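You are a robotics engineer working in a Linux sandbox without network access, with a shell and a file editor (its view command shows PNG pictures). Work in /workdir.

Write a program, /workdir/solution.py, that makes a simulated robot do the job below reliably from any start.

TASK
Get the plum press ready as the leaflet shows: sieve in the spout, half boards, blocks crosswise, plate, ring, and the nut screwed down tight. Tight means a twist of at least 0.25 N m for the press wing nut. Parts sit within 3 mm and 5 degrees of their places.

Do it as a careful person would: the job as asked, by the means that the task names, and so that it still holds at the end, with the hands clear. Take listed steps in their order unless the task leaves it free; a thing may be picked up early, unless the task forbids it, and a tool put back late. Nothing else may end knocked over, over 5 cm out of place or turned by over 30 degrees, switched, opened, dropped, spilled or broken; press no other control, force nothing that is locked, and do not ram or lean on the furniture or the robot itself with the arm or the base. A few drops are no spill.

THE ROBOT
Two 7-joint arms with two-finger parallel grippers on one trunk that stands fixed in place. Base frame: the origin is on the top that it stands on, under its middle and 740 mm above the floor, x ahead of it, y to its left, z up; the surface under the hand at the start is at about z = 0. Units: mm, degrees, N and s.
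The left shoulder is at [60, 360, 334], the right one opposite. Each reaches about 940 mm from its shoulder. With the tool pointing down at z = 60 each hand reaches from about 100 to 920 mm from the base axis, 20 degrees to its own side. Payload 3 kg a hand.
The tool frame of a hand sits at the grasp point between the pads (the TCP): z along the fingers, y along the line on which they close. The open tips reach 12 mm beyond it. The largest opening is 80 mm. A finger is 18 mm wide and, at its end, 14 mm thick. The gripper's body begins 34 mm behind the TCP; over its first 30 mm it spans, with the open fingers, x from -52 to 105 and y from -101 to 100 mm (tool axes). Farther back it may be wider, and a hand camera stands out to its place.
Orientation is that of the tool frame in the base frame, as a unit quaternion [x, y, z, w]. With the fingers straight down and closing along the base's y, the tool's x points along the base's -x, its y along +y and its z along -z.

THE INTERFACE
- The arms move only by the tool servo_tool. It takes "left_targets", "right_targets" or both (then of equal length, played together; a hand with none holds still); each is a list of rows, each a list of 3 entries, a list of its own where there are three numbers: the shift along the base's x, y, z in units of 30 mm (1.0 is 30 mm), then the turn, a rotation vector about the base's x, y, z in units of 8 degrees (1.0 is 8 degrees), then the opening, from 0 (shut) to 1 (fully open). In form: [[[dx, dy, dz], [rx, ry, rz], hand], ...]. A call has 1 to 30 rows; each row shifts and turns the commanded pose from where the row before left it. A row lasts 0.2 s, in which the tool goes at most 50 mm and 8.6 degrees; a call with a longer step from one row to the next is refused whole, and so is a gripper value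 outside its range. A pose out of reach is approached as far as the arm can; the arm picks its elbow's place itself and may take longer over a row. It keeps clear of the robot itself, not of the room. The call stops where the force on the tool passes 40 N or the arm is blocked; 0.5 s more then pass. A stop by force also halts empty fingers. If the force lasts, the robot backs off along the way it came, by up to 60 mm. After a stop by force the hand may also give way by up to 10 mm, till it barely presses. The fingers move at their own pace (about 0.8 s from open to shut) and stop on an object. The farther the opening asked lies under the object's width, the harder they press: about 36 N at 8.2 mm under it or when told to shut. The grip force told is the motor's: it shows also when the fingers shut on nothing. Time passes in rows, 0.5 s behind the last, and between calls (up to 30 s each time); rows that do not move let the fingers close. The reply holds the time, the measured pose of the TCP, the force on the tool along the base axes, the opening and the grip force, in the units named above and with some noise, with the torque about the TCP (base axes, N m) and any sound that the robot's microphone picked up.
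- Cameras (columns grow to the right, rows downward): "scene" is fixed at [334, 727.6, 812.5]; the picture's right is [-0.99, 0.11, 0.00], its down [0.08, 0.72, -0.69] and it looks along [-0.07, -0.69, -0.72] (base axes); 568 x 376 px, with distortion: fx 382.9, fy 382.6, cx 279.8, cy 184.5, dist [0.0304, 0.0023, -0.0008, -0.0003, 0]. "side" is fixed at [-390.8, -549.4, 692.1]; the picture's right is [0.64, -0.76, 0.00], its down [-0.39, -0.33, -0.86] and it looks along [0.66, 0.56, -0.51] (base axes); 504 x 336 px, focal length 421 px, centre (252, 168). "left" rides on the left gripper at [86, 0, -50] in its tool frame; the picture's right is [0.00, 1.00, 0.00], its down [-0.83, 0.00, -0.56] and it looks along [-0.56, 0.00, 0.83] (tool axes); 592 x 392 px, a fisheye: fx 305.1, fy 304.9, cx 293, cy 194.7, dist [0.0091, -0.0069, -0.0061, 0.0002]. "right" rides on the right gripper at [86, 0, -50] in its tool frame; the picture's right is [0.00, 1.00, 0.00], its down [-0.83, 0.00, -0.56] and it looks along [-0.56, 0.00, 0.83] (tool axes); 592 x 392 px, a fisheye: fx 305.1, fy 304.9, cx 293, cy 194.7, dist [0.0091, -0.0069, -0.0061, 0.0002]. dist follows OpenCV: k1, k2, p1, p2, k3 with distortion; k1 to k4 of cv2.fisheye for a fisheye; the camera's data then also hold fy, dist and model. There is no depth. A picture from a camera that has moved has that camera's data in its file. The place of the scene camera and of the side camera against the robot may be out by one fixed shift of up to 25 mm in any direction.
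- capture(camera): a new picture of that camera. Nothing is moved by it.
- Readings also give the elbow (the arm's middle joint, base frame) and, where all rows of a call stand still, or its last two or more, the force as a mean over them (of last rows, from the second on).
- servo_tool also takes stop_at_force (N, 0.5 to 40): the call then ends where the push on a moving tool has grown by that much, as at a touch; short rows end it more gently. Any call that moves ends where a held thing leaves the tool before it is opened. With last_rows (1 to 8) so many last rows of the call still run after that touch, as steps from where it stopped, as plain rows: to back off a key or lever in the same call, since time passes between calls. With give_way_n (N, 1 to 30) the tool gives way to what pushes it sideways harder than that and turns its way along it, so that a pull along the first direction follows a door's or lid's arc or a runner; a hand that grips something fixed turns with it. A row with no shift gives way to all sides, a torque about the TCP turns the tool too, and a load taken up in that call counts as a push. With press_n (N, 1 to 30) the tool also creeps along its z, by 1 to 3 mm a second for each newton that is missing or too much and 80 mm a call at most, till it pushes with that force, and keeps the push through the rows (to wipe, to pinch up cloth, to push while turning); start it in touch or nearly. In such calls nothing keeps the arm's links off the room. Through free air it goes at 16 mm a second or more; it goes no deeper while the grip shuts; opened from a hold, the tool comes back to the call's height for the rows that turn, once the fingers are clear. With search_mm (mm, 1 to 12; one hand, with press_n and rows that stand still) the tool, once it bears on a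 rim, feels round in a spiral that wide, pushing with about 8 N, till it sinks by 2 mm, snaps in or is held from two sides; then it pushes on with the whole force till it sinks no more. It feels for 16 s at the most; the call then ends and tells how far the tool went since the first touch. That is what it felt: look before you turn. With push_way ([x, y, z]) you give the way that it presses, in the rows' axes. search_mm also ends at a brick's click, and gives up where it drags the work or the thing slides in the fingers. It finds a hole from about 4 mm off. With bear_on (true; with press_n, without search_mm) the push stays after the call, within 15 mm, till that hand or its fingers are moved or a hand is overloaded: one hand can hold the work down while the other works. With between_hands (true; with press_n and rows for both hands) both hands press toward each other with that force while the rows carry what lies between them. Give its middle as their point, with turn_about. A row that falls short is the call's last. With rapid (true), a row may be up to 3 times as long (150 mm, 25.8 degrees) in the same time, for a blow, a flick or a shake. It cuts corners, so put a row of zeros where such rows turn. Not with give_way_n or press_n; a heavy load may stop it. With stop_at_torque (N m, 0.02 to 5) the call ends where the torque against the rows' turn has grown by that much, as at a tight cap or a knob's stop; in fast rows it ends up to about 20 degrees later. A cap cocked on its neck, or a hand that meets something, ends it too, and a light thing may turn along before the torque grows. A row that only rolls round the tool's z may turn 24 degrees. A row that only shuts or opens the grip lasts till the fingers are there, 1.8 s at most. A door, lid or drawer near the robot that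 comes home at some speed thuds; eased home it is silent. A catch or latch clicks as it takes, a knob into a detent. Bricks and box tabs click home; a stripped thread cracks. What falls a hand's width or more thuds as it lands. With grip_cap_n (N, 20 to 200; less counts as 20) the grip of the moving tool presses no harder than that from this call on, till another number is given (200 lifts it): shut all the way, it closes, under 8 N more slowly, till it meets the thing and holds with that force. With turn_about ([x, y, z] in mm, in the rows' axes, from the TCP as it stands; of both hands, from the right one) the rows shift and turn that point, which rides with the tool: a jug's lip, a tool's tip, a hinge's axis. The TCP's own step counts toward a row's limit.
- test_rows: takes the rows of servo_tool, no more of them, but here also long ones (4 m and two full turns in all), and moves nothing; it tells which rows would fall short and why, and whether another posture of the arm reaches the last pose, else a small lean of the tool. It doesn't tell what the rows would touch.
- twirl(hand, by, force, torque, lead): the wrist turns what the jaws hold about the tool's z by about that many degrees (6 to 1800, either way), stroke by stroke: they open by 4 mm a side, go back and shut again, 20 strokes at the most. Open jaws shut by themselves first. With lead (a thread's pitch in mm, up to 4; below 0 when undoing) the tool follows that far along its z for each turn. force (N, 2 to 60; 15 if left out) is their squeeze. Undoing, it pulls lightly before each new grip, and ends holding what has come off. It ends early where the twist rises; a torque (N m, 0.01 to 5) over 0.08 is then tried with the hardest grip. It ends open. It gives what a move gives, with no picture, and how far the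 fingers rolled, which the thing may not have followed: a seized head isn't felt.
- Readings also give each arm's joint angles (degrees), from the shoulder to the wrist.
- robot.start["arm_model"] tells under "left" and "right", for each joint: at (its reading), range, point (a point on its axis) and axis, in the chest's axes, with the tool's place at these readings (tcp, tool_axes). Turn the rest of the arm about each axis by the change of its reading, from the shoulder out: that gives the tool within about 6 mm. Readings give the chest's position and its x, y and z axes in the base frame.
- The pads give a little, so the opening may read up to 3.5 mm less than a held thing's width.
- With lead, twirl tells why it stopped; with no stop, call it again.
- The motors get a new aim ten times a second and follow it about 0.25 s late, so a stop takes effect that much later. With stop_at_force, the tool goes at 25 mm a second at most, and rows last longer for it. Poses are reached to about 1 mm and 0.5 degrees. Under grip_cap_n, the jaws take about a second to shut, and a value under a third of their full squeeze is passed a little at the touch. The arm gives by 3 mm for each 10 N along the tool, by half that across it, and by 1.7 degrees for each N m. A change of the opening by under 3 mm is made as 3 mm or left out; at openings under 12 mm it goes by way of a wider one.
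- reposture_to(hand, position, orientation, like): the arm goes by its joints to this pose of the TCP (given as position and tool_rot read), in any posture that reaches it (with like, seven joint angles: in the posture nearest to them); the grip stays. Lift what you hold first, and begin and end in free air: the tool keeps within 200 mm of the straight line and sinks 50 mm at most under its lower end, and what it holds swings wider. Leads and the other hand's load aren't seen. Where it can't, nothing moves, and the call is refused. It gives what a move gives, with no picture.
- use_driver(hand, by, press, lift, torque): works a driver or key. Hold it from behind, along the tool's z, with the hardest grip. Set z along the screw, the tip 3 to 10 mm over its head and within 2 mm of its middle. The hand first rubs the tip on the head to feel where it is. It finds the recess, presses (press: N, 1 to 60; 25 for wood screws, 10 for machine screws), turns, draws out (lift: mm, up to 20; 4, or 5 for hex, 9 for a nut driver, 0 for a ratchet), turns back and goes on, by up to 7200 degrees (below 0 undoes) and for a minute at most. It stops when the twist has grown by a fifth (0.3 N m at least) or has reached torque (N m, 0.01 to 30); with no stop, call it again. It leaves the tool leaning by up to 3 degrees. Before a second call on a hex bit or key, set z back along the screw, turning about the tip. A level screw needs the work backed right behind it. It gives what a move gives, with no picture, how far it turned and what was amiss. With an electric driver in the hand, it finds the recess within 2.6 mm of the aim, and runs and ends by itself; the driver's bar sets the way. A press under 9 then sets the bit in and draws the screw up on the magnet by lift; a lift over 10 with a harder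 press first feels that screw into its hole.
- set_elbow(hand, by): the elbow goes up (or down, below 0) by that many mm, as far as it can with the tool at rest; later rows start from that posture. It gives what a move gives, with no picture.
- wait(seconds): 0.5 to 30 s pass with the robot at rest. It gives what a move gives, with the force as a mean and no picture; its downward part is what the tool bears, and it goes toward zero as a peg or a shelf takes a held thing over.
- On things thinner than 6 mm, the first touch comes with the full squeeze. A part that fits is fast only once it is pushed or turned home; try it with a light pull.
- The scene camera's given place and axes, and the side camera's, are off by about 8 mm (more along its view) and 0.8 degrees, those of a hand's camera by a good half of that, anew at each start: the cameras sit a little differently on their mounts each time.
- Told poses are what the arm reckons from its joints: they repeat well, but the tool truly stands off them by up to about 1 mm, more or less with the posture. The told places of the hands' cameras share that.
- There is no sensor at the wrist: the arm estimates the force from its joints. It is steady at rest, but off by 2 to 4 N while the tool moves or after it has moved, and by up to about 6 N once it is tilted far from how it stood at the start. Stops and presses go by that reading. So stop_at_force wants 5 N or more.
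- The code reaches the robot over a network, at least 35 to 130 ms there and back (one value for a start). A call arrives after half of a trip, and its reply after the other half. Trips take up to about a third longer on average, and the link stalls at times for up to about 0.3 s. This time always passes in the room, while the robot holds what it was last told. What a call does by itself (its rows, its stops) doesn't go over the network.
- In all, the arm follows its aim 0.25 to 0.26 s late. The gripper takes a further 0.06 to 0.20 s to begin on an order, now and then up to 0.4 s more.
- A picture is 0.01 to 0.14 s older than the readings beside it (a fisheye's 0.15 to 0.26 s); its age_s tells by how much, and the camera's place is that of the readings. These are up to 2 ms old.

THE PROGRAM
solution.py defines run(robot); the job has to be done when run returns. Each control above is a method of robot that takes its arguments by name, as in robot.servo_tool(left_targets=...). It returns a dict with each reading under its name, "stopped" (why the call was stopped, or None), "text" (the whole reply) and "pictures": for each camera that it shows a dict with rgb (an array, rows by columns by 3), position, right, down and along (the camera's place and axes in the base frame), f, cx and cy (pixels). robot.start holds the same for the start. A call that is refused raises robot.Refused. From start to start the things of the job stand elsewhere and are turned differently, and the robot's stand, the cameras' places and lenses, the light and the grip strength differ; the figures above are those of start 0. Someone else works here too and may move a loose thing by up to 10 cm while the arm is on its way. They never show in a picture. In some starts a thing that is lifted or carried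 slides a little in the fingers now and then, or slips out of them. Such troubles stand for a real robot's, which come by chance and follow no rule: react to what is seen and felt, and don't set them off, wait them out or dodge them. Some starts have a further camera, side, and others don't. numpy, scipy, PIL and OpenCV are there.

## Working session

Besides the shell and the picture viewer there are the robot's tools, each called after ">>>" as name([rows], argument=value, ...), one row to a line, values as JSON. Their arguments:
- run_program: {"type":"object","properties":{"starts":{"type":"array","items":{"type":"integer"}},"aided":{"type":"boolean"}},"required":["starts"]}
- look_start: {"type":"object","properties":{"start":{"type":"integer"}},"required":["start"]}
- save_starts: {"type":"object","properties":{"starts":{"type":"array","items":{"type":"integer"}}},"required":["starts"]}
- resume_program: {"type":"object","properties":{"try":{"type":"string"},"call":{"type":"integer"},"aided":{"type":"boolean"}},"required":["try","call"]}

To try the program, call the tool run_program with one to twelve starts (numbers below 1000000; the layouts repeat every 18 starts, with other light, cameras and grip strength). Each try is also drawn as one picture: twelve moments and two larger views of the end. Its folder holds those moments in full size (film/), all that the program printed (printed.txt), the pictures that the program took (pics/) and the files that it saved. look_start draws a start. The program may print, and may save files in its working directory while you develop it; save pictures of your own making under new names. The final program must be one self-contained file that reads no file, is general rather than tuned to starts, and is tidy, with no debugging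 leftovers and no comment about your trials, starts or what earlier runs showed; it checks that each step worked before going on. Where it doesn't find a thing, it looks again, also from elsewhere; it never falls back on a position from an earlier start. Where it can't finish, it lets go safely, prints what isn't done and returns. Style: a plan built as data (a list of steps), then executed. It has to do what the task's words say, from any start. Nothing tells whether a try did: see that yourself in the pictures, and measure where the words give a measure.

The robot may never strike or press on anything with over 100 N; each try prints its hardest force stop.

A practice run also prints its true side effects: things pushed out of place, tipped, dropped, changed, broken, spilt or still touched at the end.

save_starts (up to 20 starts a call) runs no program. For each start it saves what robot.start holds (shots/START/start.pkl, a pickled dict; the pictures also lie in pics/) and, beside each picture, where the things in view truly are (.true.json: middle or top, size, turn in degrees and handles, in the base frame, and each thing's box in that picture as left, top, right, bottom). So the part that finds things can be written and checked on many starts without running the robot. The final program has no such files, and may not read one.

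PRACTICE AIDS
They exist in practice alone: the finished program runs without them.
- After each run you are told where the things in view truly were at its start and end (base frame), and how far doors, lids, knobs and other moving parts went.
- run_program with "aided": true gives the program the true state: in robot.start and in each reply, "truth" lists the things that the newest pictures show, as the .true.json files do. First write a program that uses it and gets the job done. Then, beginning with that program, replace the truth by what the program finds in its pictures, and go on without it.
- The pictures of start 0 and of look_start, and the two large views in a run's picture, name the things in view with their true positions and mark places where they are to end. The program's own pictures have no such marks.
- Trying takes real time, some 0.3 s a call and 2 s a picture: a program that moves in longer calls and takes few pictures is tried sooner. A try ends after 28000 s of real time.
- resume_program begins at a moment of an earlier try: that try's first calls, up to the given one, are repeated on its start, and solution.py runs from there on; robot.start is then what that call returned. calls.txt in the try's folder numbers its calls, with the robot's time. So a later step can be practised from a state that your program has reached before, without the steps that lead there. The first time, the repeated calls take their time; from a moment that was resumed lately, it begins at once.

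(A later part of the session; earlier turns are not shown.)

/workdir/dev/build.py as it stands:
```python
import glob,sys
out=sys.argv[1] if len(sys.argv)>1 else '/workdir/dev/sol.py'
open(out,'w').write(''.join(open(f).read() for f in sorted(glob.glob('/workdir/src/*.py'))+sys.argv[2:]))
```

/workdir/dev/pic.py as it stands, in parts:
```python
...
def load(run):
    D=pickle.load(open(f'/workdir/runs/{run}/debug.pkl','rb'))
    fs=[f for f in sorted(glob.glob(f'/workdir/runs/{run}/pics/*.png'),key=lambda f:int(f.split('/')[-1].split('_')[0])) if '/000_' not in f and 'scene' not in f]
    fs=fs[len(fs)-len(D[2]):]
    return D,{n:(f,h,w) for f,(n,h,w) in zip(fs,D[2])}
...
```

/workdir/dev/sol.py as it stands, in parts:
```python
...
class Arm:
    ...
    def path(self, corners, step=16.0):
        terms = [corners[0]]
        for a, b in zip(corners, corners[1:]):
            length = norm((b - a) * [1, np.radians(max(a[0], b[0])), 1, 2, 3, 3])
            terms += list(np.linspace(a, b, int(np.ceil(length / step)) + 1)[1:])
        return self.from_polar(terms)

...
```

```bash
cd /workdir && sed -n 1,330p src/f_task.py
```

```text
# ---------------------------------------------------------------- the job

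ABOVE = SPINDLE_TOP + 14
TWIST, PITCH = 0.5, 1.75  # N m to which the nut is tightened; mm it sinks in a turn
DOUBTFUL, OFF = 0.5, 0.8  # shares of the allowed error at which a part is looked at again, and placed anew
ATTEMPTS = 24


@dataclass(frozen=True)
class Step:
    """One step of the leaflet.  `at` and `yaw` are the part's place in the frame of the press;
    on the way there, the hand halts and aims with the part's foot at each of the `halts`."""
    title: str
    action: str
    kind: str = ""
    at: tuple = (0, 0, 0)
    yaw: float = 0.0
    halts: tuple = ()

    @property
    def place(self):
        return pose(self.at, self.yaw)


class Job:
    def __init__(self, robot, plan):
        self.robot, self.plan = robot, plan
        self.done = {}  # the steps that are done, each with the part that it has put in place
        self.loose, self.doubts = [], []
        readings = dict(robot.start)
        self.arms = [Arm(robot, name, readings, self.doubts) for name in ("left", "right")]
        self.arms[0].other, self.arms[1].other = self.arms[::-1]
        self.fixed = [Body(MAST, pose())] + [Body(ARM_FOOT, pose(arm.shoulder * [1, 1, 0])) for arm in self.arms]
        self.press = self.leaflet = None
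        self.dice = np.random.default_rng(0)
        self.misses = 0  # the grasps that have failed in a row
        self.threaded = False  # whether the nut has been turned on the spindle

    @property
    def todo(self):
        return [step for step in self.plan if step not in self.done]

    @property
    def placed(self):
        return [part for part in self.done.values() if part]

    @property
    def holders(self):
        return [arm for arm in self.arms if arm.load]

    def bodies(self, *without):
        known = [*self.fixed, self.press, self.leaflet, *self.loose, *self.placed]
        return [body for body in known if body and body not in without]

    def hiders(self, *without):
        return self.bodies(*without) + [arm.held for arm in self.holders]

    def spare(self, kind):
        return [part for part in self.loose if part.kind is kind]

    def missing(self):
        known = self.loose + self.placed + [arm.load for arm in self.holders]
        return [kind for kind in KINDS.values() if sum(part.kind is kind for part in known) < kind.count]

    def goal_of(self, kind):
        return self.press.pose @ next(step.place for step in self.todo if step.kind == kind.name)

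    def on_press(self, point):
        return point[2] > 60 and norm((point - self.press.pose[:3, 3])[:2]) < 150

    def undo(self, part):
        """Counts a part as loose again, and with it all that was stacked on it."""
        if part in self.placed:
            for step, other in list(self.done.items()):
                if other is part or other and other.pose[2, 3] - 8 > part.pose[2, 3] > SPOUT_TOP:
                    self.loose.append(self.done.pop(step))

    def forget(self, part):
        self.undo(part)
        self.loose.remove(part)

    def lose(self, part, why):
        self.forget(part)
        self.doubts.append(part.middle)
        return Setback(f"the {part.kind.name} {why}")

    # ---- moving

    def park(self, arm):
        if not arm.aside:
            y = self.press.pose[1, 3] + 540 * arm.side if self.press else arm.shoulder[1]
            arm.travel(pose((330, y, 400), tilt=20) @ DOWN, self.bodies() + arm.other.bodies)
            arm.aside = True

    def move(self, arm, goal, opening=None, then=None):
        """Moves one arm while the other keeps out of the way."""
        self.park(arm.other)
        arm.travel(goal, self.bodies() + arm.other.bodies, opening, then)

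    def reach(self, arm, tool, opening=None, height=HOVER):
        """Brings the hand over a pose, if there is a way to it."""
        with suppress(NoWay):
            self.move(arm, above(tool, height), opening, tool)
            return True
        return False

    def look_at(self, arm, point, distance, yaw=0.0, tilt=34.0):
        camera = pose(point, yaw, tilt) @ DOWN @ pose(-CAMERA[:3, 3]) @ CAMERA @ pose((0, 0, -distance))
        self.move(arm, camera @ inv(CAMERA))
        return arm.look()

    # ---- finding things

    def find_press(self, step):
        """Finds the press and the leaflet, and learns on the press how each camera sits on its hand."""
        views = []
        for x, y in ((330, 280), (450, 200), (300, 450)):
            for arm in self.arms:
                arm.other.aside = True
                views.append(self.look_at(arm, (x, y * arm.side, 0), 480))
            self.press = find_press(views, self.fixed)
            if self.press:
                break
        else:
            raise Setback("the press is not to be seen")
        self.arms[0].aside = False
        for arm in self.arms[::-1]:
            middle = put(self.press.pose, RIM * UP)
            ahead = bearing(middle - arm.shoulder)
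            close = [self.look_at(arm, middle, distance, ahead + arm.side * heading, tilt) for heading, tilt, distance
                     in ((70, 34, 260), (70, 10, 330), (-70, 34, 260), (-70, 5, 270))]
            settle(close, self.press, [10, 10, 0, 0, 0, 3], 24, calibrate=True)
            guesses = [self.press.pose @ pose(yaw=yaw) for yaw in range(-12, 13, 2)]
            best_of(close, self.press, guesses, [2, 2, 0, 0, 0, 1], 0, about=self.press.pose)
            close.append(self.look_at(arm, (middle[0] + 10, middle[1] + 240 * arm.side, 0), 440))
            if settle(close, self.press, [10, 10, 0, 0, 0, 3], 6, calibrate=True) < 0.55:
                raise Setback("what was found is not the press")
            views += close
        self.fixed.append(Body(WALLS, pose(self.press.pose[:3, 3])))
        self.leaflet = find_leaflet(views, self.bodies(self.leaflet))
        for view in (views[-6], views[-1]):
            self.take_stock(view)
        if self.missing():
            self.doubts.append(self.press.pose[:3, 3])

    def take_stock(self, view):
        """Adds the missing parts that stand upright on the table in this picture."""
        fits = {part: fit for kind in self.missing() for part, fit in find_parts(view, kind, self.hiders()).items()}
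        for part in sorted(fits, key=fits.get, reverse=True):
            apart = (all(other.distance(part.points).min() > -3 for other in self.bodies())
                     and all(norm(other.middle - part.middle) > 20 for other in self.loose))
            if fits[part] > 0.7 and apart and part.kind in self.missing():
                self.loose.append(part)

    def find_strays(self, views, cloud):
        while self.missing():
            found = [find_stray(views, cloud, kind, self.bodies(), self.dice) for kind in self.missing()]
            part, score = max(found, key=lambda stray: stray[1])
            if score < 15:
                break
            self.loose.append(part)

    def verify(self, views):
        """Checks the known parts that these pictures show well.  Tells whether one of them is gone."""
        gone = False
        for part in sorted(self.loose + self.placed, key=lambda part: -part.middle[2]):
            others = self.bodies(part)
            if np.mean([exposure(view, part, others) * view.overlooks(part.middle) for view in views]) > 0.5:
                seen, level = part.at(part.pose), part.flat or part in self.placed
                if settle(views, seen, part.doubt(3, 3, not level), 4, others) < 0.7 * part.kind.sharp:
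                    self.forget(part)
                    gone = True
                    continue
                if any(other is part and self.misplacement(seen, step, views) > OFF for step, other in self.done.items()):
                    self.undo(part)
                part.pose = seen.pose
        return gone

    def view_cross(self, spot):
        """Five pictures straight down on a spot, a little apart from each other."""
        cross = [(0, 0), (50, 0), (0, 50), (-50, 0), (0, -50)]
        options = []
        for arm, z, yaw in product(self.arms, (320, 380, 440), range(0, 360, 30)):
            tools = np.array([pose((*spot[:2], z), yaw) @ pose((x + 35, y, 0), tilt=34) @ DOWN @ pose(-CAMERA[:3, 3])
                              for x, y in cross])
            gap, strain = arm.judge(tools, FULL_OPENING, self.bodies())
            if gap.min() > 35 and np.isfinite(strain).all():
                options.append((strain.max() + z / 60 + arm.aside + self.dice.random(), arm, tools))
        for _, arm, tools in sorted(options, key=lambda option: option[0])[:6]:
            with suppress(NoWay):
                return [self.move(arm, tool, FULL_OPENING) or arm.look() for tool in tools]
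        return []

    def inspect(self, spot):
        """Finds out anew how things lie round a spot."""
        if views := self.view_cross(spot):
            cloud = edge_cloud(views)
            self.find_strays(views, cloud)
            if self.verify(views):
                self.find_strays(views, cloud)
            self.take_stock(views[0])

    def hunt(self, kind):
        """Inspects the spots in doubt, then the table farther and farther from them till no part is missing.
        For want of a part of this kind it goes over the table twice."""
        middle = last = self.press.pose[:3, 3]
        for arm in self.arms:
            if arm.pose[2, 3] < ABOVE + 30:
                arm.slide(shifted(arm.pose, z=40))
        while self.doubts:
            last = self.doubts[-1]
            distance = norm((last - middle)[:2])
            if distance > 90:
                self.inspect(last)
            if distance < 90 + 1.2 * min(last[2], 130):
                self.inspect(middle)
            self.doubts.pop()
        spots = [middle + (x, y, 0) for x, y in product((-190, 0, 190, 370), range(-570, 400, 190))]
        for again, spot in product((0, 1), sorted(spots, key=lambda spot: norm((spot - last)[:2]))):
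            if not self.missing() or again and self.spare(kind):
                return
            self.inspect(spot + again * self.dice.uniform(-70, 70, 3))
        if not self.spare(kind):
            raise Hopeless(f"no {kind.name} is to be found")

    def press_in(self, views):
        """The press as it stands in these pictures, which cancels the arm's own errors."""
        press = Body(PRESS, self.press.pose)
        guesses = [shifted(press.pose, *shift) for shift in sorted(product((0, 2.5, -2.5), repeat=2), key=norm)]
        fit = best_of(views, press, guesses, [2, 2, 1, 0, 0, 0.5], 6, self.hiders(self.press), enough=0.75)
        return press.pose if fit > 0.68 else self.press.pose

    def misplacement(self, part, step, views):
        return error_of(part, self.press_in(views) @ step.place)

    def see_load(self, arm):
        """Finds how the part lies between the fingers, and gives the picture."""
        load = arm.load
        slips = sorted(product(range(-18, 19, 6), (0,), (-6, 0, 6), (0,), range(-45, 46, 9), (0,)), key=norm)
        slips += [(0, 0, 0, roll, 0, 0) for roll in (7, -7, 14, -14)]
        for _ in range(2):
            view, part, sharp = arm.look(), arm.held, load.kind.sharp
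            hiders = [body for body in self.bodies() if body.hides(part.points, view.eye).any()]
            if screened(view, part, hiders):
                return view
            guesses = [arm.pose @ twist(slip) @ load.pose for slip in slips]
            if best_of([view], part, guesses, [6, 1, 6, 2, 10, 2], 18, hiders, arm.pose, sharp) > 0.88 * sharp:
                load.pose = inv(arm.pose) @ part.pose
                return view
            if gaps_on_way(arm.held, 40 * UP, self.bodies())[1:].min() > 0:
                arm.slide(shifted(arm.pose, z=40))
        self.put_down(arm)
        raise Setback(f"the {load.kind.name} was not to be seen in the hand")

    # ---- taking a part

    def grasps(self, parts, bodies, planned=True, room=ROOM_TO_TAKE):
        """Grasps on these parts, best first; those that can also put the part in its place lead.
        For grasps other than the planned ones, the parts have to lie alike."""
        kind, grasps = parts[0].kind, []
        goal, spins = self.goal_of(kind), len(turns(kind))
        holds, widths, hold_costs = planned_holds(kind) if planned else pinches(parts[0], self.dice)
        others = {part: [body for body in bodies if body is not part] for part in parts}
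        parts = [part for part in parts if gaps_on_way(part, HOVER * UP, others[part])[1:].min() > -1.5]
        for arm in self.arms:
            costs = hold_costs + 0.5 * arm.aside + 3 * self.misses * self.dice.random(len(holds))
            if planned:
                placing = cost_of(arm, goal @ holds, widths + ROOM_TO_LEAVE, self.bodies(*self.loose), (0, 30, 70), 0.8)
                costs += np.minimum(placing.reshape(-1, spins).min(1).repeat(spins), DETOUR)
            for part in parts:
                total = costs + 2 * (arm.side * (part.middle[1] - goal[1, 3]) < 0) + cost_of(
                    arm, part.pose @ holds, widths + room, others[part], (0, HOVER / 2, HOVER), room / 2 - 3)
                grasps += [Grasp(arm, part, holds[i], widths[i], total[i]) for i in cheapest(total, 5 if planned else 12)]
        return sorted(grasps, key=lambda grasp: grasp.cost)

    def approach(self, parts, room):
        """Brings a hand over one of the parts, and gives the grasp that it is ready for."""
        def options():
            yield from self.grasps(parts, self.bodies(), True, room)[:30]
            for part in parts:
                yield from filter(leads_on, self.grasps([part], self.bodies(), False, room))

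        return next((grasp for grasp in options() if self.reach(grasp.arm, grasp.tool(), grasp.width + room)), None)

    def confirm(self, arm, part):
        """Looks whether the part under the hand lies as it was thought to."""
        view, hiders, expected, kind = arm.look(), self.hiders(part), part.points, part.kind
        if screened(view, part, hiders):
            return
        guesses = [part.rolled(angle) for angle in kind.rolls]
        fit = best_of([view], part, guesses, part.doubt(6, 6, not part.flat), 15, hiders, enough=kind.sharp)
        shift = norm(part.points - expected).max()
        if fit < (0.7 if shift < 3 else 0.88) * kind.sharp:
            raise self.lose(part, "is not where it was")
        if shift > 4.5:
            raise Setback(f"the {kind.name} has shifted")

    def drags(self, part):
        """Ways to draw a part into the open under a fingertip: arm, touch and shift."""
        others = self.bodies(part)
        shifts = [np.r_[way, 0] for length in (35, 70, 105, 140) for way in arc(length, 0, 360, 17)[:-1]]
        ends = {part.at(shifted(part.pose, *shift)): shift for shift in shifts
                if (gaps := gaps_on_way(part, shift, others)).min() > min(gaps[0] - 0.5, 4) and gaps[-1] > 8}
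        if not ends or not (grasps := self.grasps(list(ends), others, part.upright)):
            return
        touches, leans = touches_on(part, self.dice)
        starts = {arm: leans + cost_of(arm, touches, FULL_OPENING, others, (-2, HOVER), 3.5) for arm in self.arms}
        for end in dict.fromkeys(g.part for g in sorted(grasps, key=lambda g: g.cost + norm(ends[g.part]) / 25)):
            for arm in sorted(self.arms, key=lambda arm: starts[arm].min()):
                best = np.argsort(starts[arm])[:80]
                costs = starts[arm][best] + sum(
                    cost_of(arm, shifted(touches[best], *share * ends[end]), FULL_OPENING, others, (-2,), 3.5) / 5
                    for share in np.linspace(0.2, 1, 5))
                if np.isfinite(costs).any():
                    yield arm, touches[best[costs.argmin()]], ends[end]

    def draw_out(self, parts):
        for part in (part for part in parts if part.middle[2] < 30):
            for arm, touch, shift in islice(self.drags(part), 8):
                if self.reach(arm, touch, FULL_OPENING):
                    self.confirm(arm, part)
                    arm.slide(above(touch, 8))
                    arm.slide(above(touch, -8), 2, stop_at_force=6)
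                    start = arm.pose
                    arm.slide(shifted(start, *shift), 5, press_n=8, push_way=[0, 0, -1], stop_at_force=15)
                    part.pose = shifted(part.pose, *between(start, arm.pose)[0][:2])
                    arm.slide(above(arm.pose, HOVER))
                    raise Setback(f"the {part.kind.name} had to be drawn into the open")

    def neighbours(self, parts):
```

```bash
cd /workdir && sed -n 331,610p src/f_task.py; cat dev/debug.py
```

```text
        """The loose parts that crowd one of these, nearest first."""
        gaps = {other: min(other.distance(part.points).min() for part in parts) for other in self.loose if other not in parts}
        return sorted((other for other in gaps if gaps[other] < FAR), key=gaps.get)

    def take(self, parts):
        """Takes one of the parts, or else a part that is in their way."""
        grasp = self.approach(parts, ROOM_TO_TAKE) or self.draw_out(parts) or self.approach(parts, ROOM_TO_LEAVE + 1)
        grasp = grasp or next(filter(None, (self.approach([other], ROOM_TO_TAKE) for other in self.neighbours(parts))), None)
        if not grasp:
            raise self.lose(parts[0], "can't be got at")
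        arm, part, opening = grasp.arm, grasp.part, grasp.arm.asked
        self.confirm(arm, part)
        arm.slide(grasp.tool(30))
        if arm.feel_to(grasp.tool(), 5) > 3 or not arm.catch(part, grasp.hold, grasp.width):
            self.misses += 1
            arm.set_jaws(opening)
            arm.slide(grasp.tool(HOVER))
            raise self.lose(part, "was not caught")
        self.misses = 0
        self.loose.remove(part)
        if self.on_press(part.middle):
            self.doubts.append(self.press.pose[:3, 3])
            arm.slide(shifted(arm.pose, z=max(HOVER, ABOVE - part.points[:, 2].min())), 6)
        else:
            arm.slide(shifted(arm.pose, z=HOVER))
        self.see_load(arm)

    # ---- getting a better hold

    def let_go(self, arm, room=ROOM_TO_LEAVE + 1):
        part, arm.load = arm.held, None
        self.loose.append(part)
        arm.set_jaws(arm.width + room)
        arm.slide(shifted(arm.pose, z=HOVER), 8)
        return part

    def free_spots(self, arm):
        """A few roomy spots on the table at a handy distance from the arm."""
        x, y = np.meshgrid(np.arange(-170, 171, 20), np.arange(-420, 421, 20))
        spots = np.c_[x.ravel(), y.ravel(), np.zeros(x.size)] + self.press.pose[:3, 3]
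        room = clearance(np.c_[spots + 15 * UP, np.full(x.size, 60)][:, None], self.bodies())
        costs = 100 / np.maximum(room, 0.1) + np.abs(norm((spots - arm.shoulder)[:, :2]) - 380) / 100
        chosen = []
        for i in np.argsort(costs):
            if room[i] > 2 and len(chosen) < 5 and all(norm(spots[i] - spot) > 70 for spot in chosen):
                chosen.append(spots[i])
        return chosen

    def set_aside(self, arm):
        """Stands the part on the table where it can be taken in a way that suits its place, if that can be done."""
        load = arm.load
        if not sets_down(load, inv(load.pose)[None], arm.width)[0]:
            return False
        parts = [load.at(pose(spot, yaw)) for spot in self.free_spots(arm) for yaw in range(0, 360, 30)]
        costs = dict(zip(parts, cost_of(arm, [part.pose @ inv(load.pose) for part in parts],
                                        arm.width + ROOM_TO_LEAVE, self.bodies(), (0, HOVER), 5)))
        parts = [part for part in parts if np.isfinite(costs[part])]
        grasps = self.grasps(parts, self.bodies()) if parts else []
        for place in dict.fromkeys(g.part for g in sorted(grasps, key=lambda g: g.cost + costs[g.part])):
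            if self.reach(arm, place.pose @ inv(load.pose)):
                break
        else:
            return False
        self.see_load(arm)
        tool = place.pose @ inv(load.pose)
        arm.slide(shifted(tool, z=15))
        if arm.feel_to(shifted(tool, z=-1), 3) > 8:
            arm.slide(shifted(tool, z=HOVER))
            raise Setback(f"the {load.kind.name} met something above the table")
        self.let_go(arm)
        return True

    def put_down(self, arm):
        """Lowers the part onto a free spot however it is held, to be found anew there."""
        tools = [pose(spot + 14 * UP, yaw) @ DOWN for spot in self.free_spots(arm) for yaw in range(0, 360, 45)]
        for i in cheapest(cost_of(arm, tools, FULL_OPENING, self.bodies(), (0, 50, 100), 10), 12):
            if self.reach(arm, tools[i], height=100):
                arm.feel_to(tools[i], 3)
                part = self.let_go(arm, 2 * ROOM_TO_TAKE)
                self.forget(part)
                self.doubts.append(part.middle)
                return

    def meetings(self, giver, taker, count=8000):
        """Ways for the hands to meet, best first: the giver's pose, and the taker's hold with its width."""
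        holds, widths, costs = takeovers(giver.load, giver.width)
        if not len(holds):
            return []
        x, y, z, *turn = self.dice.uniform([230, -380, 110, 0, -50, -110], [560, 380, 440, 360, 70, 110], (count, 6)).T
        gives, chosen = pose(np.c_[x, y, z], *turn) @ DOWN, self.dice.choice(len(holds), count)
        takes = gives @ giver.load.pose @ holds[chosen]
        total = costs[chosen] + z / 100 + 4 * ramp(norm(np.c_[x, y] - self.press.pose[:2, 3]), 220, 140)
        total[np.abs(takes[:, 2, 0]) > 0.95] = np.inf
        for arm, tools in ((giver, gives), (taker, takes)):
            total[arm.side * tools[:, 1, 2] > 0.3] = np.inf
        for arm, tools in ((giver, gives), (taker, takes)):
            live = np.isfinite(total)
            total[live] += cost_of(arm, tools[live], FULL_OPENING, self.bodies(), (0, STAND_OFF), 30, behind)
        return [(gives[i], holds[chosen[i]], widths[chosen[i]]) for i in cheapest(total, 8)]

    def hand_over(self, giver):
        """Passes the part into one of its planned holds in the other hand, if that can be done."""
        taker, load = giver.other, giver.load
        for give, hold, width in self.meetings(giver, taker):
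            with suppress(NoWay):
                self.move(giver, give, then=behind(give, STAND_OFF))
                expected = load.points
                self.see_load(giver)
                if norm(load.points - expected).max() > 3:
                    raise Setback(f"the {load.kind.name} has slid in the fingers")
                tool = giver.held.pose @ hold
                taker.travel(behind(tool, STAND_OFF), self.bodies() + giver.bodies, width + ROOM_TO_TAKE, tool)
                break
        else:
            return False
        caught = taker.feel_to(tool, 4) < 3 and taker.catch(load, hold, width)
        empty = giver if caught else taker
        empty.load = None
        empty.set_jaws(empty.width + ROOM_TO_LEAVE + 1)
        empty.slide(behind(empty.pose, STAND_OFF), 6)
        self.see_load(empty.other)
        return True

    # ---- putting it in its place

    def deliver(self, arm, step):
        """Brings the held part to its place, if that can be done in this hold."""
        load, press = arm.load, self.press.pose
        places = [step.place @ spin for spin in turns(load.kind)]

        def aim(height):
            return press @ shifted(place, z=height - step.at[2]) @ inv(load.pose)

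        costs = cost_of(arm, press @ places @ inv(load.pose), arm.width + ROOM_TO_LEAVE, self.bodies(), (0, 30, 70), 0)
        for place in [places[i] for i in cheapest(costs, 5)]:
            with suppress(NoWay):
                self.move(arm, aim(step.halts[0]), then=aim(step.at[2]))
                break
        else:
            return False
        for height in step.halts:
            for attempt in range(4):
                if (attempt or height != step.halts[0]) and arm.feel_to(aim(height), 5) > 4:
                    arm.slide(shifted(arm.pose, z=20))
                    raise Setback(f"the {step.kind} met something on its way")
                press = self.press_in([self.see_load(arm)])
                if np.isinf(cost_of(arm, aim(step.at[2]), arm.width + ROOM_TO_LEAVE, self.bodies(), (0, 30), -1)):
                    raise Setback(f"the {step.kind} has slid in the fingers")
                shift, turn = between(arm.pose, aim(height))
                if norm(shift[:2]) < 0.8 and norm(turn) < 1.5:
                    break
        arm.slide(aim(step.halts[-1] - 2), 3)
        if arm.feel_to(aim(step.at[2] - 1), 2.5) > 3.5:
            arm.slide(aim(step.halts[-1]), 5)
            raise Setback(f"the {step.kind} did not go in")
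        return True

    def fit_part(self, step):
        """Puts a part in its place.  What has fallen onto the press is taken off first."""
        kind = KINDS[step.kind]
        if not self.holders:
            if self.doubts or not self.spare(kind):
                self.hunt(kind)
            if self.todo[0] is not step:
                raise Setback("an earlier step has to be done again")
            clutter = sorted((part for part in self.loose if self.on_press(part.middle)), key=lambda part: part.middle[2])
            self.take(clutter[-1:] or self.spare(kind))
        arm = self.holders[0]
        arm.tries += 1
        if arm.tries == 4:
            self.doubts.append(self.press.pose[:3, 3])
        if self.doubts or arm.load.kind is not kind or not self.deliver(arm, step):
            if arm.tries > 5 or not (self.set_aside(arm) or self.hand_over(arm)):
                self.put_down(arm)
            raise Setback("the part had to change its hold")
        part = self.let_go(arm)
        view = arm.look()
        if settle([view], part, part.doubt(3, 2.5), 10, self.hiders(part)) < 0.7 * kind.sharp:
            raise self.lose(part, "is not to be seen in its place")
        error = self.misplacement(part, step, [view])
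        if error > OFF:
            raise Setback(f"the {kind.name} lies off its place")
        if error > DOUBTFUL:
            self.doubts.append(self.press.pose[:3, 3])
        return self.loose.pop()

    def see_nut(self, arm, nut):
        """Finds how far the nut is down the spindle and how its wings stand.  Gives the press's pose."""
        view = arm.look()
        guesses = [shifted(nut.pose, z=z) @ pose(yaw=yaw)
                   for z in (0, -4, 4, -8, 8, -12) for yaw in (0, 15, -15, 30, -30, 45)]
        if best_of([view], nut, guesses, [2, 2, 4, 2, 2, 10], 10, self.hiders(nut), enough=nut.kind.sharp) < 0.45:
            why = "is not to be seen on the spindle"
            raise Setback(f"the nut {why}") if self.threaded else self.lose(nut, why)
        return self.press_in([view])

    def tighten(self, step):
        """Turns the nut by two wing tips, half a turn at a time, till it takes the full twist."""
        nut = self.placed[-1]
        hold, width, _ = (column[0] for column in planned_holds(nut.kind))
        opening = width + ROOM_TO_TAKE

        def upright(press, yaw):
            return pose((*press[:2, 3], nut.pose[2, 3]), bearing(nut.pose[:, 0]) + yaw) @ hold

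        def strain(arm, yaw):
            stroke = np.array([upright(self.press.pose, yaw - turned) for turned in range(0, 220, 18)])
            unbroken = np.all(np.diff(arm.polar(stroke)[:, 3]) < 0)
            return cost_of(arm, stroke, opening, self.bodies(nut), (0,), 2).max() if unbroken else np.inf

        arm, yaw = min(product(self.arms, range(0, 360, 90)), key=lambda way: strain(*way) + way[0].aside)
        self.move(arm, shifted(upright(self.press.pose, yaw), z=HOVER), opening)
        start = upright(self.see_nut(arm, nut), yaw)
        for _ in range(int(2 * (nut.pose[2, 3] - step.at[2]) / PITCH) + 4):
            if arm.feel_to(start, 5) > 3:
                arm.slide(shifted(arm.pose, z=HOVER))
                raise Setback("the fingers met something beside the nut")
            arm.set_jaws(0)
            caught = abs(arm.width - width) < 3
            self.threaded |= caught
            ended = not caught or arm.screw(180, 7.5, stop_at_torque=TWIST)
            arm.set_jaws(opening)
            if ended:
                break
            arm.screw(-180, 22.5)
            start = shifted(start, z=-PITCH / 2)
        felt = caught and arm.note(self.robot.twirl(hand=arm.name, by=20, force=60, torque=TWIST, lead=PITCH))
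        nut.pose, arm.asked = arm.pose @ inv(hold), arm.width
        arm.set_jaws(opening)
        arm.slide(shifted(arm.pose, z=HOVER))
        press = self.see_nut(arm, nut)
        if "torque asked" not in (felt or "") or (inv(press) @ nut.pose)[2, 3] > step.at[2] + 3:
            raise Setback("the nut is not yet down and tight")

    def clear(self, step):
        for arm in self.holders:
            self.put_down(arm)
        for arm in self.arms:
            self.park(arm)


PLAN = [
    Step("find the press and its parts", "find_press"),
    Step("sieve in the spout", "fit_part", "sieve", (SPOUT, 0, SPOUT_TOP - 18), 0, (SPOUT_TOP + 14,)),
    *[Step(f"{which} half board", "fit_part", "board", (0, 0, PLUMS), yaw, (ABOVE, RIM + 10))
      for which, yaw in (("far", 0), ("near", 180))],
    *[Step(f"layer {layer + 1}, block {number + 1}", "fit_part", "block",
           (0, side, z) if yaw == 0 else (side, 0, z), yaw, (ABOVE, z + 22))
      for layer, (z, yaw) in enumerate(((178, 0), (195, 90), (212, 0)))
      for number, side in enumerate((-32, 32) if yaw == 0 else (32, -32))],
    Step("plate", "fit_part", "plate", (0, 0, 234), 0, (ABOVE,)),
    Step("ring", "fit_part", "ring", (0, 0, 255), 0, (ABOVE,)),
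    Step("nut on the spindle", "fit_part", "nut", (0, 0, 274.3), 0, (ABOVE,)),
    Step("nut screwed down tight", "tighten", "nut", (0, 0, 264)),
    Step("hands clear", "clear"),
]


def run(robot):
    job, setbacks = Job(robot, PLAN), Counter()
    troubles = (Setback, robot.Refused, ValueError)
    while job.todo:
        step = job.todo[0]
        try:
            job.done[step] = getattr(job, step.action)(step)
        except troubles as setback:
            print(f"{step.title}: {setback}")
            setbacks[step] += 1
            if setbacks[step] == ATTEMPTS or isinstance(setback, Hopeless):
                with suppress(*troubles):
                    job.clear(step)
                print("Not done:", "; ".join(step.title for step in job.todo))
                return
    print("The press is ready.")


# ======== development logging
import time as _time, pickle as _pickle, traceback as _tb
np.set_printoptions(precision=1, suppress=True, linewidth=200)
_LOG = []; _J = []; _N = [0]; _ST = []
def _say(*a):
    t = _J[0].arms[0].readings['t'] if _J else 0
    _LOG.append(f'[{_N[0]} {t:.0f}] ' + ' '.join(str(x) for x in a))
    open('debug.txt', 'w').write('\n'.join(_LOG) + '\n')
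def _six(a, b): return np.r_[between(a, b)]
def _wrap(cls, name, show):
    f = getattr(cls, name)
    def g(*a, **k):
        r = f(*a, **k); show(r, *a, **k); return r
    setattr(cls, name, g)
_settle = settle
def settle(views, body, slack, sweep, hiders=(), about=None, calibrate=False):
    p0 = body.pose; f = _settle(views, body, slack, sweep, hiders, about, calibrate)
    nm = body.kind.name if hasattr(body, 'kind') else 'press' if body.shape is PRESS else 'leaflet'
    if slack[0] != 8:
        _say('   fit', nm, 'in hand' if about is not None else '', f'{f:.2f}', 'moved', _six(p0, body.pose), 'at', body.pose[:3, 3], np.r_[between(np.eye(4), views[0].mount)] if calibrate else '', 'pic', getattr(views[0], 'n', 0))
        _ST.append((getattr(views[0], 'n', 0), nm, p0, body.pose, f, views[0].mount.copy()))
    return f
_best_of = best_of
def best_of(views, body, guesses, *a, **k):
    global settle
    p0 = body.pose; keep = settle; cnt = [0]
    def counted(*x, **y): cnt[0] += 1; return _settle(*x, **y)
    settle = counted
    try: f = _best_of(views, body, guesses, *a, **k)
    finally: settle = keep
    nm = body.kind.name if hasattr(body, 'kind') else 'press'
    _say('   fit', nm, 'in hand' if k.get('about') is not None and nm != 'press' else '', f'{f:.2f}', 'moved', _six(p0, body.pose), 'at', body.pose[:3, 3], 'pic', getattr(views[0], 'n', 0), f'best of {cnt[0]}' * (cnt[0] > 1))
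    _ST.append((getattr(views[0], 'n', 0), nm, p0, body.pose, f, views[0].mount.copy()))
    return f
def _lk(r, arm): r.n = _N[0]; _PIC.append((_N[0], arm.name, arm.width))
_PIC = []
_wrap(Arm, 'look', _lk)
_wrap(Arm, 'travel', lambda r, arm, goal, *a: _say('  travel', arm.name, arm.polar(goal).round(), 'err', _six(goal, arm.pose), 'q', arm.reading('joint angles').round()))
_wrap(Arm, 'slide', lambda r, arm, goal, *a, **k: (k or r) and _say('  slide', arm.name, 'err', _six(goal, arm.pose), 'F', arm.reading('wrist_force'), 'w', arm.width, r))
_sj = Arm.set_jaws
def _sj2(arm, o):
    c = o != arm.asked; _sj(arm, o)
    if c: _say('  jaws', round(o, 1), '->', arm.width, 'F', arm.reading('wrist_force'))
Arm.set_jaws = _sj2
_wrap(Arm, 'reaches', lambda r, arm, *a: r or _say('  NOT REACHED', _LAST[0]['text'].split('(')[-1][:80]))
_wrap(Job, '__init__', lambda r, job, *a: _J.append(job))
_eo = error_of
def error_of(part, goal):
    r = _eo(part, goal); _say('  ERROR', part.kind.name, f'{3 * r:.1f}', _six(goal, part.pose)); return r
_LAST = [None]; _TR = []
_wrap(Job, 'reach', lambda r, job, arm, tool, o=None, **k: r and _say('  REACH', arm.name, arm.polar(tool).round(), 'opening', o))
def _desc(p): return f'{p.kind.name} {p.middle.round()} tilt {np.degrees(np.arccos(np.clip(p.pose[2, 2], -1, 1))):.0f}'
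def _pre(cls, name, show):
    f = getattr(cls, name)
    def g(*a, **k): show(*a, **k); return f(*a, **k)
    setattr(cls, name, g)
_pre(Arm, 'follow', lambda arm, poses: _say('  follow', arm.name, len(poses), arm.polar(poses[-1]).round()) if RESUME else 0)
_pre(Job, 'inspect', lambda job, spot: _say('  INSPECT', spot.round(), [k.name for k in job.missing()]))
_wrap(Job, 'forget', lambda r, job, p: _say('  FORGET', _desc(p)))
_pre(Job, 'undo', lambda job, p: p in job.placed and _say('  UNDO', _desc(p)))
_pre(Job, 'put_down', lambda job, arm: _say('  PUT_DOWN'))
_wrap(Job, 'set_aside', lambda r, job, arm: _say('  SET_ASIDE', r))
_wrap(Job, 'hand_over', lambda r, job, arm: _say('  HAND_OVER', r))
_wrap(Job, 'meetings', lambda r, job, g, t: _say('  MEETINGS', len(r), [(g.polar(x[0]).round(), t.polar(x[0] @ g.load.pose @ x[1]).round()) for x in r[:1]]))
_wrap(Job, 'approach', lambda r, job, parts, room: _say('  GRASP', room, r and (_desc(r.part), round(r.width, 1), round(r.cost, 1))))
_fs = find_stray
def find_stray(*a):
    global settle
    keep = settle; settle = _settle
    try: r = _fs(*a)
    finally: settle = keep
    _say('  STRAY', a[2].name, r[0] and _desc(r[0]), round(r[1]), [(e['centre'], e['tilt']) for n, t in _TR[-5:-4] for e in t if r[0] and norm(e['centre'] - r[0].middle) < 20])
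    if r[0]: _ST.append((a[0][0].n, a[2].name, r[0].pose, r[0].pose, 2, a[0][0].mount.copy()))
    return r
class _Quit(Exception): pass
class _Robot:
    def __init__(s, r): s.r = r
    def __getattr__(s, n):
        f = getattr(s.r, n)
        if n in ('start', 'Refused'): return f
        def g(**k):
            _N[0] += 1; r = _LAST[0] = f(**k)
            if n == 'capture' and r.get('truth'): _TR.append((_N[0], r['truth']))
            if r.get('sound') or 'sound' in r.get('text', '') or 'hear' in r.get('text', ''): _say('  SOUND', [l for l in r['text'].split('\n') if 'sound' in l or 'hear' in l])
            if n == 'twirl': _say('  twirl', k, {x: r[x] for x in r if x in ('stopped', 'fingers rolled', 'strokes') or x.startswith(k['hand']) and x.split('_')[1] in ('position', 'torque', 'width', 'wrist')}, r['text'][:300].split('\n')[0])
            if n == 'set_elbow': _say('  ELBOW', k['hand'], np.round(_J[0].arms[k['hand'] == 'right'].reading('joint angles')), '->', np.round(r[k['hand'] + '_joint angles']), np.array(r[k['hand'] + '_position']) - _J[0].arms[k['hand'] == 'right'].reading('position'), r['text'].split('\n')[0][:100])
            if r.get('stopped'): _say('  STOPPED', n, r['stopped'], [(h, np.round(r[h + '_position']), np.round(r[h + '_joint angles'])) for h in ('left', 'right') if h + '_targets' in k])
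            return r
        return g
def _state(job):
    return dict(press=job.press.pose, leaflet=job.leaflet and job.leaflet.pose, mounts=[a.mount for a in job.arms], aside=[a.aside for a in job.arms], doubts=list(job.doubts), asked=[a.asked for a in job.arms],
                loose=[(p.kind.name, p.pose) for p in job.loose], done=[(s.title, p and (p.kind.name, p.pose)) for s, p in job.done.items()], loads=[a.load and (a.load.kind.name, a.load.pose, a.load_width) for a in job.arms])
_STATES = []
def _mark(name):
    f = getattr(Job, name)
    def g(job, step):
        if job.press: _STATES.append((_N[0], step.title, _state(job)))
        _say('STEP', step.title)
        try: return f(job, step)
        except Exception as e: _say('SETBACK', repr(e)); raise
    setattr(Job, name, g)
for _n in {s.action for s in PLAN}: _mark(_n)
class _Resumed:
    def __init__(s, r): s.r = r; s.start = dict(r.start, arm_model=ARM_MODEL)
    def __getattr__(s, n): return getattr(s.r, n)
_run = run
RESUME = EXPERIMENT = None
def run(robot):
    global PLAN
    if RESUME:
        n, title, s = _pickle.loads(RESUME); _N[0] = n
        full = PLAN
        if EXPERIMENT: Job.experiment = EXPERIMENT; PLAN = [Step('experiment', 'experiment')] + PLAN[:getattr(EXPERIMENT, 'then', 0)]; _mark('experiment')
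        def init(r, job, *a):
            part = lambda e: e and Part(KINDS[e[0]].shape, e[1], KINDS[e[0]])
            job.press = Body(PRESS, s['press']); job.leaflet = Body(LEAFLET, s['leaflet']); job.fixed.append(Body(WALLS, pose(s['press'][:3, 3])))
            for i, (a, m, o, l) in enumerate(zip(job.arms, s['mounts'], s['asked'], s.get('loads', (None, None)))): a.mount[:] = m; a.asked = o; a.load = part(l); a.load_width = l[2] if l else 0; a.aside = s['aside'][i] if 'aside' in s else a.name != s['active']
            job.doubts += s.get('doubts', []) + [part(x).middle for x in s.get('lost', []) if x]
            job.loose = [part(e) for e in s['loose']]
            job.done = {x: part(e) for x, e in zip(full, [None] + s['placed'])} if 'placed' in s else {[x for x in full if x.title == t][0]: part(e) for t, e in s['done']}
        _wrap(Job, '__init__', init)
        robot = _Resumed(robot)
    try: _run(_Robot(robot))
    except _Quit: print('quit')
    finally: _say('END cpu', round(_time.process_time())); _pickle.dump((_ST, _STATES, _PIC, _TR), open('debug.pkl', 'wb'))
```

```bash
cd /workdir && ls runs | tail -12; grep -n "^\[3[2-5][0-9] " runs/030_start115/debug.txt | cut -c1-220; cat dev/pic.py
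```

```text
026_start110
027_start110
028_start110
029_start110
030_start115
030_start116
030_start117
030_start118
030_start119
030_start120
030_start121
030_start128
230:[321 420]    fit block  0.84 moved [ 0.2 -0.4 -0.1 -1.2 -0.  -0.4] at [382.  150.1 194.9]  pic 321
231:[321 420]    fit press  0.86 moved [ 0.3  0.3 -0.2  0.   0.  -0. ] at [350.1 150.   -0.2] pic 321 
232:[321 420]   ERROR block 0.6 [  -0.1    0.1    0.    -0.1   -1.6 -179.9]
233:[321 420] STEP layer 2, block 2
234:[326 437]   jaws 37.0 -> 37.3 F [-0.6  0.4  3.2]
235:[326 437]   travel left [177.  -4.  68. -11.  34.   0.] err [ 0.3  0.2  0.   0.1 -0.   0. ] q [  3.  -2.   4. 172.  -6.  44.  -2.]
236:[326 437]   REACH left [177.  -4.  23. -11.  34.   0.] opening 37.002506532743496
237:[326 437]   GRASP 13.0 ('block [279. 336.  11.] tilt 0', np.float64(24.0), np.float64(26.1))
238:[328 438]    fit block  0.90 moved [-0.5  0.1  0.4  0.   0.   0.1] at [278.4 336.3   0.3] pic 328 
239:[330 441]   slide left err [-0.5 -0.2 -0.1 -0.3 -0.2  0. ] F [0.7 0.  3.8] w 37.3 None
240:[331 443]   jaws 0 -> 23.2 F [0.7 0.2 4. ]
241:[334 445]    fit block  0.87 moved [ 0.3 -0.  -0.6 -0.2  0.6  0.4] at [277.5 335.9  44.3] pic 334 
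242:[336 463]   travel left [264.  24.  68.   6.  34.   0.] err [ 0.4  0.   0.6 -0.3 -0.  -0.1] q [-13.   8. -11. 157.   5.  50.   0.]
243:[336 463]   REACH left [264.  24.  23.   6.  34.   0.] opening None
244:[338 464]    fit block  0.80 moved [  6.6   3.8  12.9  11.7 -20.7   0. ] at [346.9 493.1  58.3] pic 338 best of 235
245:[340 469]   STOPPED servo_tool stopped in row 4 (left hand): the force on the tool changed by as much as was asked; the commanded pose now lies on the row's line, as far along as the tool got [('left', array([302., 4
246:[340 470]   slide left err [-0.3  0.5 12.2  0.3 -0.4  0.1] F [-1.2 -0.1  3. ] w 23.5 stopped in row 4 (left hand): the force on the tool changed by as much as was asked; the commanded pose now lies on the row's line,
247:[341 470]   STOPPED servo_tool stopped in row 1 (left hand): the force on the tool changed by as much as was asked; the commanded pose now lies on the row's line, as far along as the tool got [('left', array([302., 4
248:[341 471]   slide left err [-0.3  0.4 11.7  0.2 -0.3  0.2] F [-1.   0.6  3.1] w 23.5 stopped in row 1 (left hand): the force on the tool changed by as much as was asked; the commanded pose now lies on the row's line,
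249:[342 473] SETBACK Setback('the block met something above the table')
250:[342 473] STEP layer 2, block 2
251:[342 473]   SET_ASIDE False
252:[342 473]   MEETINGS 0 []
253:[342 473]   HAND_OVER False
254:[342 473]   PUT_DOWN
255:[344 476]   travel left [380.  27. 114.  18.   0.   0.] err [-0.4 -0.3  1.1  0.1 -0.3 -0.2] q [-14.  -1. -13. 160.  -1.  20.  19.]
256:[344 476]   REACH left [380.  27.  14.  18.   0.   0.] opening None
257:[346 483]   STOPPED servo_tool stopped in row 3 (left hand): the force on the tool changed by as much as was asked; the commanded pose now lies on the row's line, as far along as the tool got [('left', array([399., 5
258:[346 484]   slide left err [-0.4  0.2  8.7  0.2 -0.2  0.3] F [0.8 1.7 2.4] w 23.5 stopped in row 3 (left hand): the force on the tool changed by as much as was asked; the commanded pose now lies on the row's line, as
259:[347 484]   STOPPED servo_tool stopped in row 2 (left hand): the force on the tool changed by as much as was asked; the commanded pose now lies on the row's line, as far along as the tool got [('left', array([399., 5
260:[347 485]   slide left err [-0.6 -0.1  8.7  0.1 -0.1  0.3] F [0.  0.1 3.6] w 23.5 stopped in row 2 (left hand): the force on the tool changed by as much as was asked; the commanded pose now lies on the row's line, as
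261:[348 486]   jaws 49.5 -> 49.4 F [0.6 0.5 2.4]
262:[349 488]   FORGET block [427. 558.  49.] tilt 58
263:[349 488] SETBACK Setback('the part had to change its hold')
264:[349 488] STEP layer 2, block 2
265:[350 490]   INSPECT [427. 558.  49.] ['block']
266:[353 495]   jaws 80.0 -> 79.9 F [1.  0.  1.4]
267:[353 495]   travel left [422.  39. 230.  81.  34.   0.] err [ 0.1 -0.   0.2  0.1 -0.2 -0.2] q [-25.  -6. -26. 142.  34.  61.  48.]
268:[357 497]   travel left [433.  46. 230.  74.  34.   0.] err [ 0.2  0.5  0.2 -0.2  0.1  0.4] q [-28.  -2. -29. 138.  32.  65.  45.]
# usage: pic.py run out cols scale n1 n2 ... : montage of the looks with my call numbers, fits drawn in
import sys,glob,pickle; sys.path.insert(0,'/workdir/dev')
from sol import *
import json
def load(run):
    D=pickle.load(open(f'/workdir/runs/{run}/debug.pkl','rb'))
    fs=[f for f in sorted(glob.glob(f'/workdir/runs/{run}/pics/*.png'),key=lambda f:int(f.split('/')[-1].split('_')[0])) if '/000_' not in f and 'scene' not in f]
    fs=fs[len(fs)-len(D[2]):]
    return D,{n:(f,h,w) for f,(n,h,w) in zip(fs,D[2])}
def view(entry,mount):
    f,h,w=entry; j=json.load(open(f[:-3]+'json')); j=j.get('camera',j); j['rgb']=cv2.imread(f)[...,::-1].copy(); return View(j,mount.copy(),w),j['rgb']
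def draw(im,v,body,col,sc):
    i=body.shape.visible(put(inv(body.pose),v.eye))
    for x,y in (v.project(put(body.pose,body.shape.points[i]))+.5)*sc-.5: cv2.circle(im,(int(round(x)),int(round(y))),1 if sc>1.4 else 0,col,-1)
def mont(ims,cols,out):
    while len(ims)%cols: ims.append(ims[0]*0)
    cv2.imwrite(out,np.vstack([np.hstack(ims[r:r+cols]) for r in range(0,len(ims),cols)]))
if __name__=='__main__':
    run,out,cols,sc=sys.argv[1],sys.argv[2],int(sys.argv[3]),float(sys.argv[4]); D,P=load(run); ims=[]
    for n in map(int,sys.argv[5:]):
        n=min(P,key=lambda m:abs(m-n)); fits=[s for s in D[0] if s[0]==n and s[1] in KINDS]
        im=cv2.resize(cv2.imread(P[n][0]),None,fx=sc,fy=sc,interpolation=cv2.INTER_CUBIC)
        if fits:
            s=max(fits,key=lambda s:s[4]); v,_=view(P[n],s[5]); draw(im,v,Body(KINDS[s[1]].shape,s[3]),(0,255,0),sc)
        cv2.putText(im,f'{n} {P[n][1]}',(3,14),0,.5,(0,255,255),1); ims.append(im)
    mont(ims,cols,out)
```

```bash
cd /workdir && awk 'length > 120 {print FILENAME": "FNR": "length}' src/*.py; python -m pyflakes solution.py 2>&1 | head; python -c "import pycodestyle" 2>&1; df -h /workdir | tail -1
```

```text
src/b_shapes.py: 68: 122
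src/c_vision.py: 242: 124
src/c_vision.py: 243: 126
src/c_vision.py: 316: 128
src/c_vision.py: 318: 131
src/d_motion.py: 80: 122
src/d_motion.py: 181: 123
src/e_holds.py: 48: 126
src/e_holds.py: 68: 124
src/e_holds.py: 84: 126
src/f_task.py: 174: 122
src/f_task.py: 273: 122
src/f_task.py: 332: 126
src/f_task.py: 338: 125
src/f_task.py: 496: 122
python3.13: No module named pyflakes
Traceback (most recent call last):
  File "<string>", line 1, in <module>
    import pycodestyle
ModuleNotFoundError: No module named 'pycodestyle'
/dev/vda        252G  4.6G   77G   6% /
```

```bash
cd /workdir && python dev/build.py && python dev/pic.py 030_start115 tmp/o115.png 2 1.4 328 334 338 355 && python - <<'E'
import sys; sys.path.insert(0,'/workdir/dev')
import pickle
D=pickle.load(open('/workdir/runs/030_start115/debug.pkl','rb'))
for n,t in D[3]:
    if n in (334,338):
        for e in t:
            if 'block' in e.get('name','') or 'block' in str(e.get('kind','')): print(n,{k:e[k] for k in e if k in('name','centre','tilt','turn','yaw')})
E
```

```text
334 {'name': 'notched block', 'centre': [187.0, 254.0, 11.0], 'yaw': 31.0, 'tilt': 0}
334 {'name': 'notched block', 'centre': [278.0, 336.0, 55.0], 'yaw': -14.0, 'tilt': 0}
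334 {'name': 'notched block', 'centre': [382.0, 150.0, 206.0], 'yaw': -90.0, 'tilt': 0}
334 {'name': 'notched block', 'centre': [409.0, 285.0, 11.0], 'yaw': -18.0, 'tilt': 0}
334 {'name': 'notched block', 'centre': [350.0, 181.0, 189.0], 'yaw': 0.0, 'tilt': 0}
334 {'name': 'notched block', 'centre': [349.0, 117.0, 189.0], 'yaw': 0.0, 'tilt': 0}
338 {'name': 'notched block', 'centre': [187.0, 254.0, 11.0], 'yaw': 31.0, 'tilt': 0}
338 {'name': 'notched block', 'centre': [341.0, 489.0, 56.0], 'yaw': 30.0, 'tilt': 0}
338 {'name': 'notched block', 'centre': [382.0, 150.0, 206.0], 'yaw': -90.0, 'tilt': 0}
338 {'name': 'notched block', 'centre': [409.0, 285.0, 11.0], 'yaw': -18.0, 'tilt': 0}
338 {'name': 'notched block', 'centre': [350.0, 181.0, 189.0], 'yaw': 0.0, 'tilt': 0}
338 {'name': 'notched block', 'centre': [349.0, 117.0, 189.0], 'yaw': 0.0, 'tilt': 0}
```

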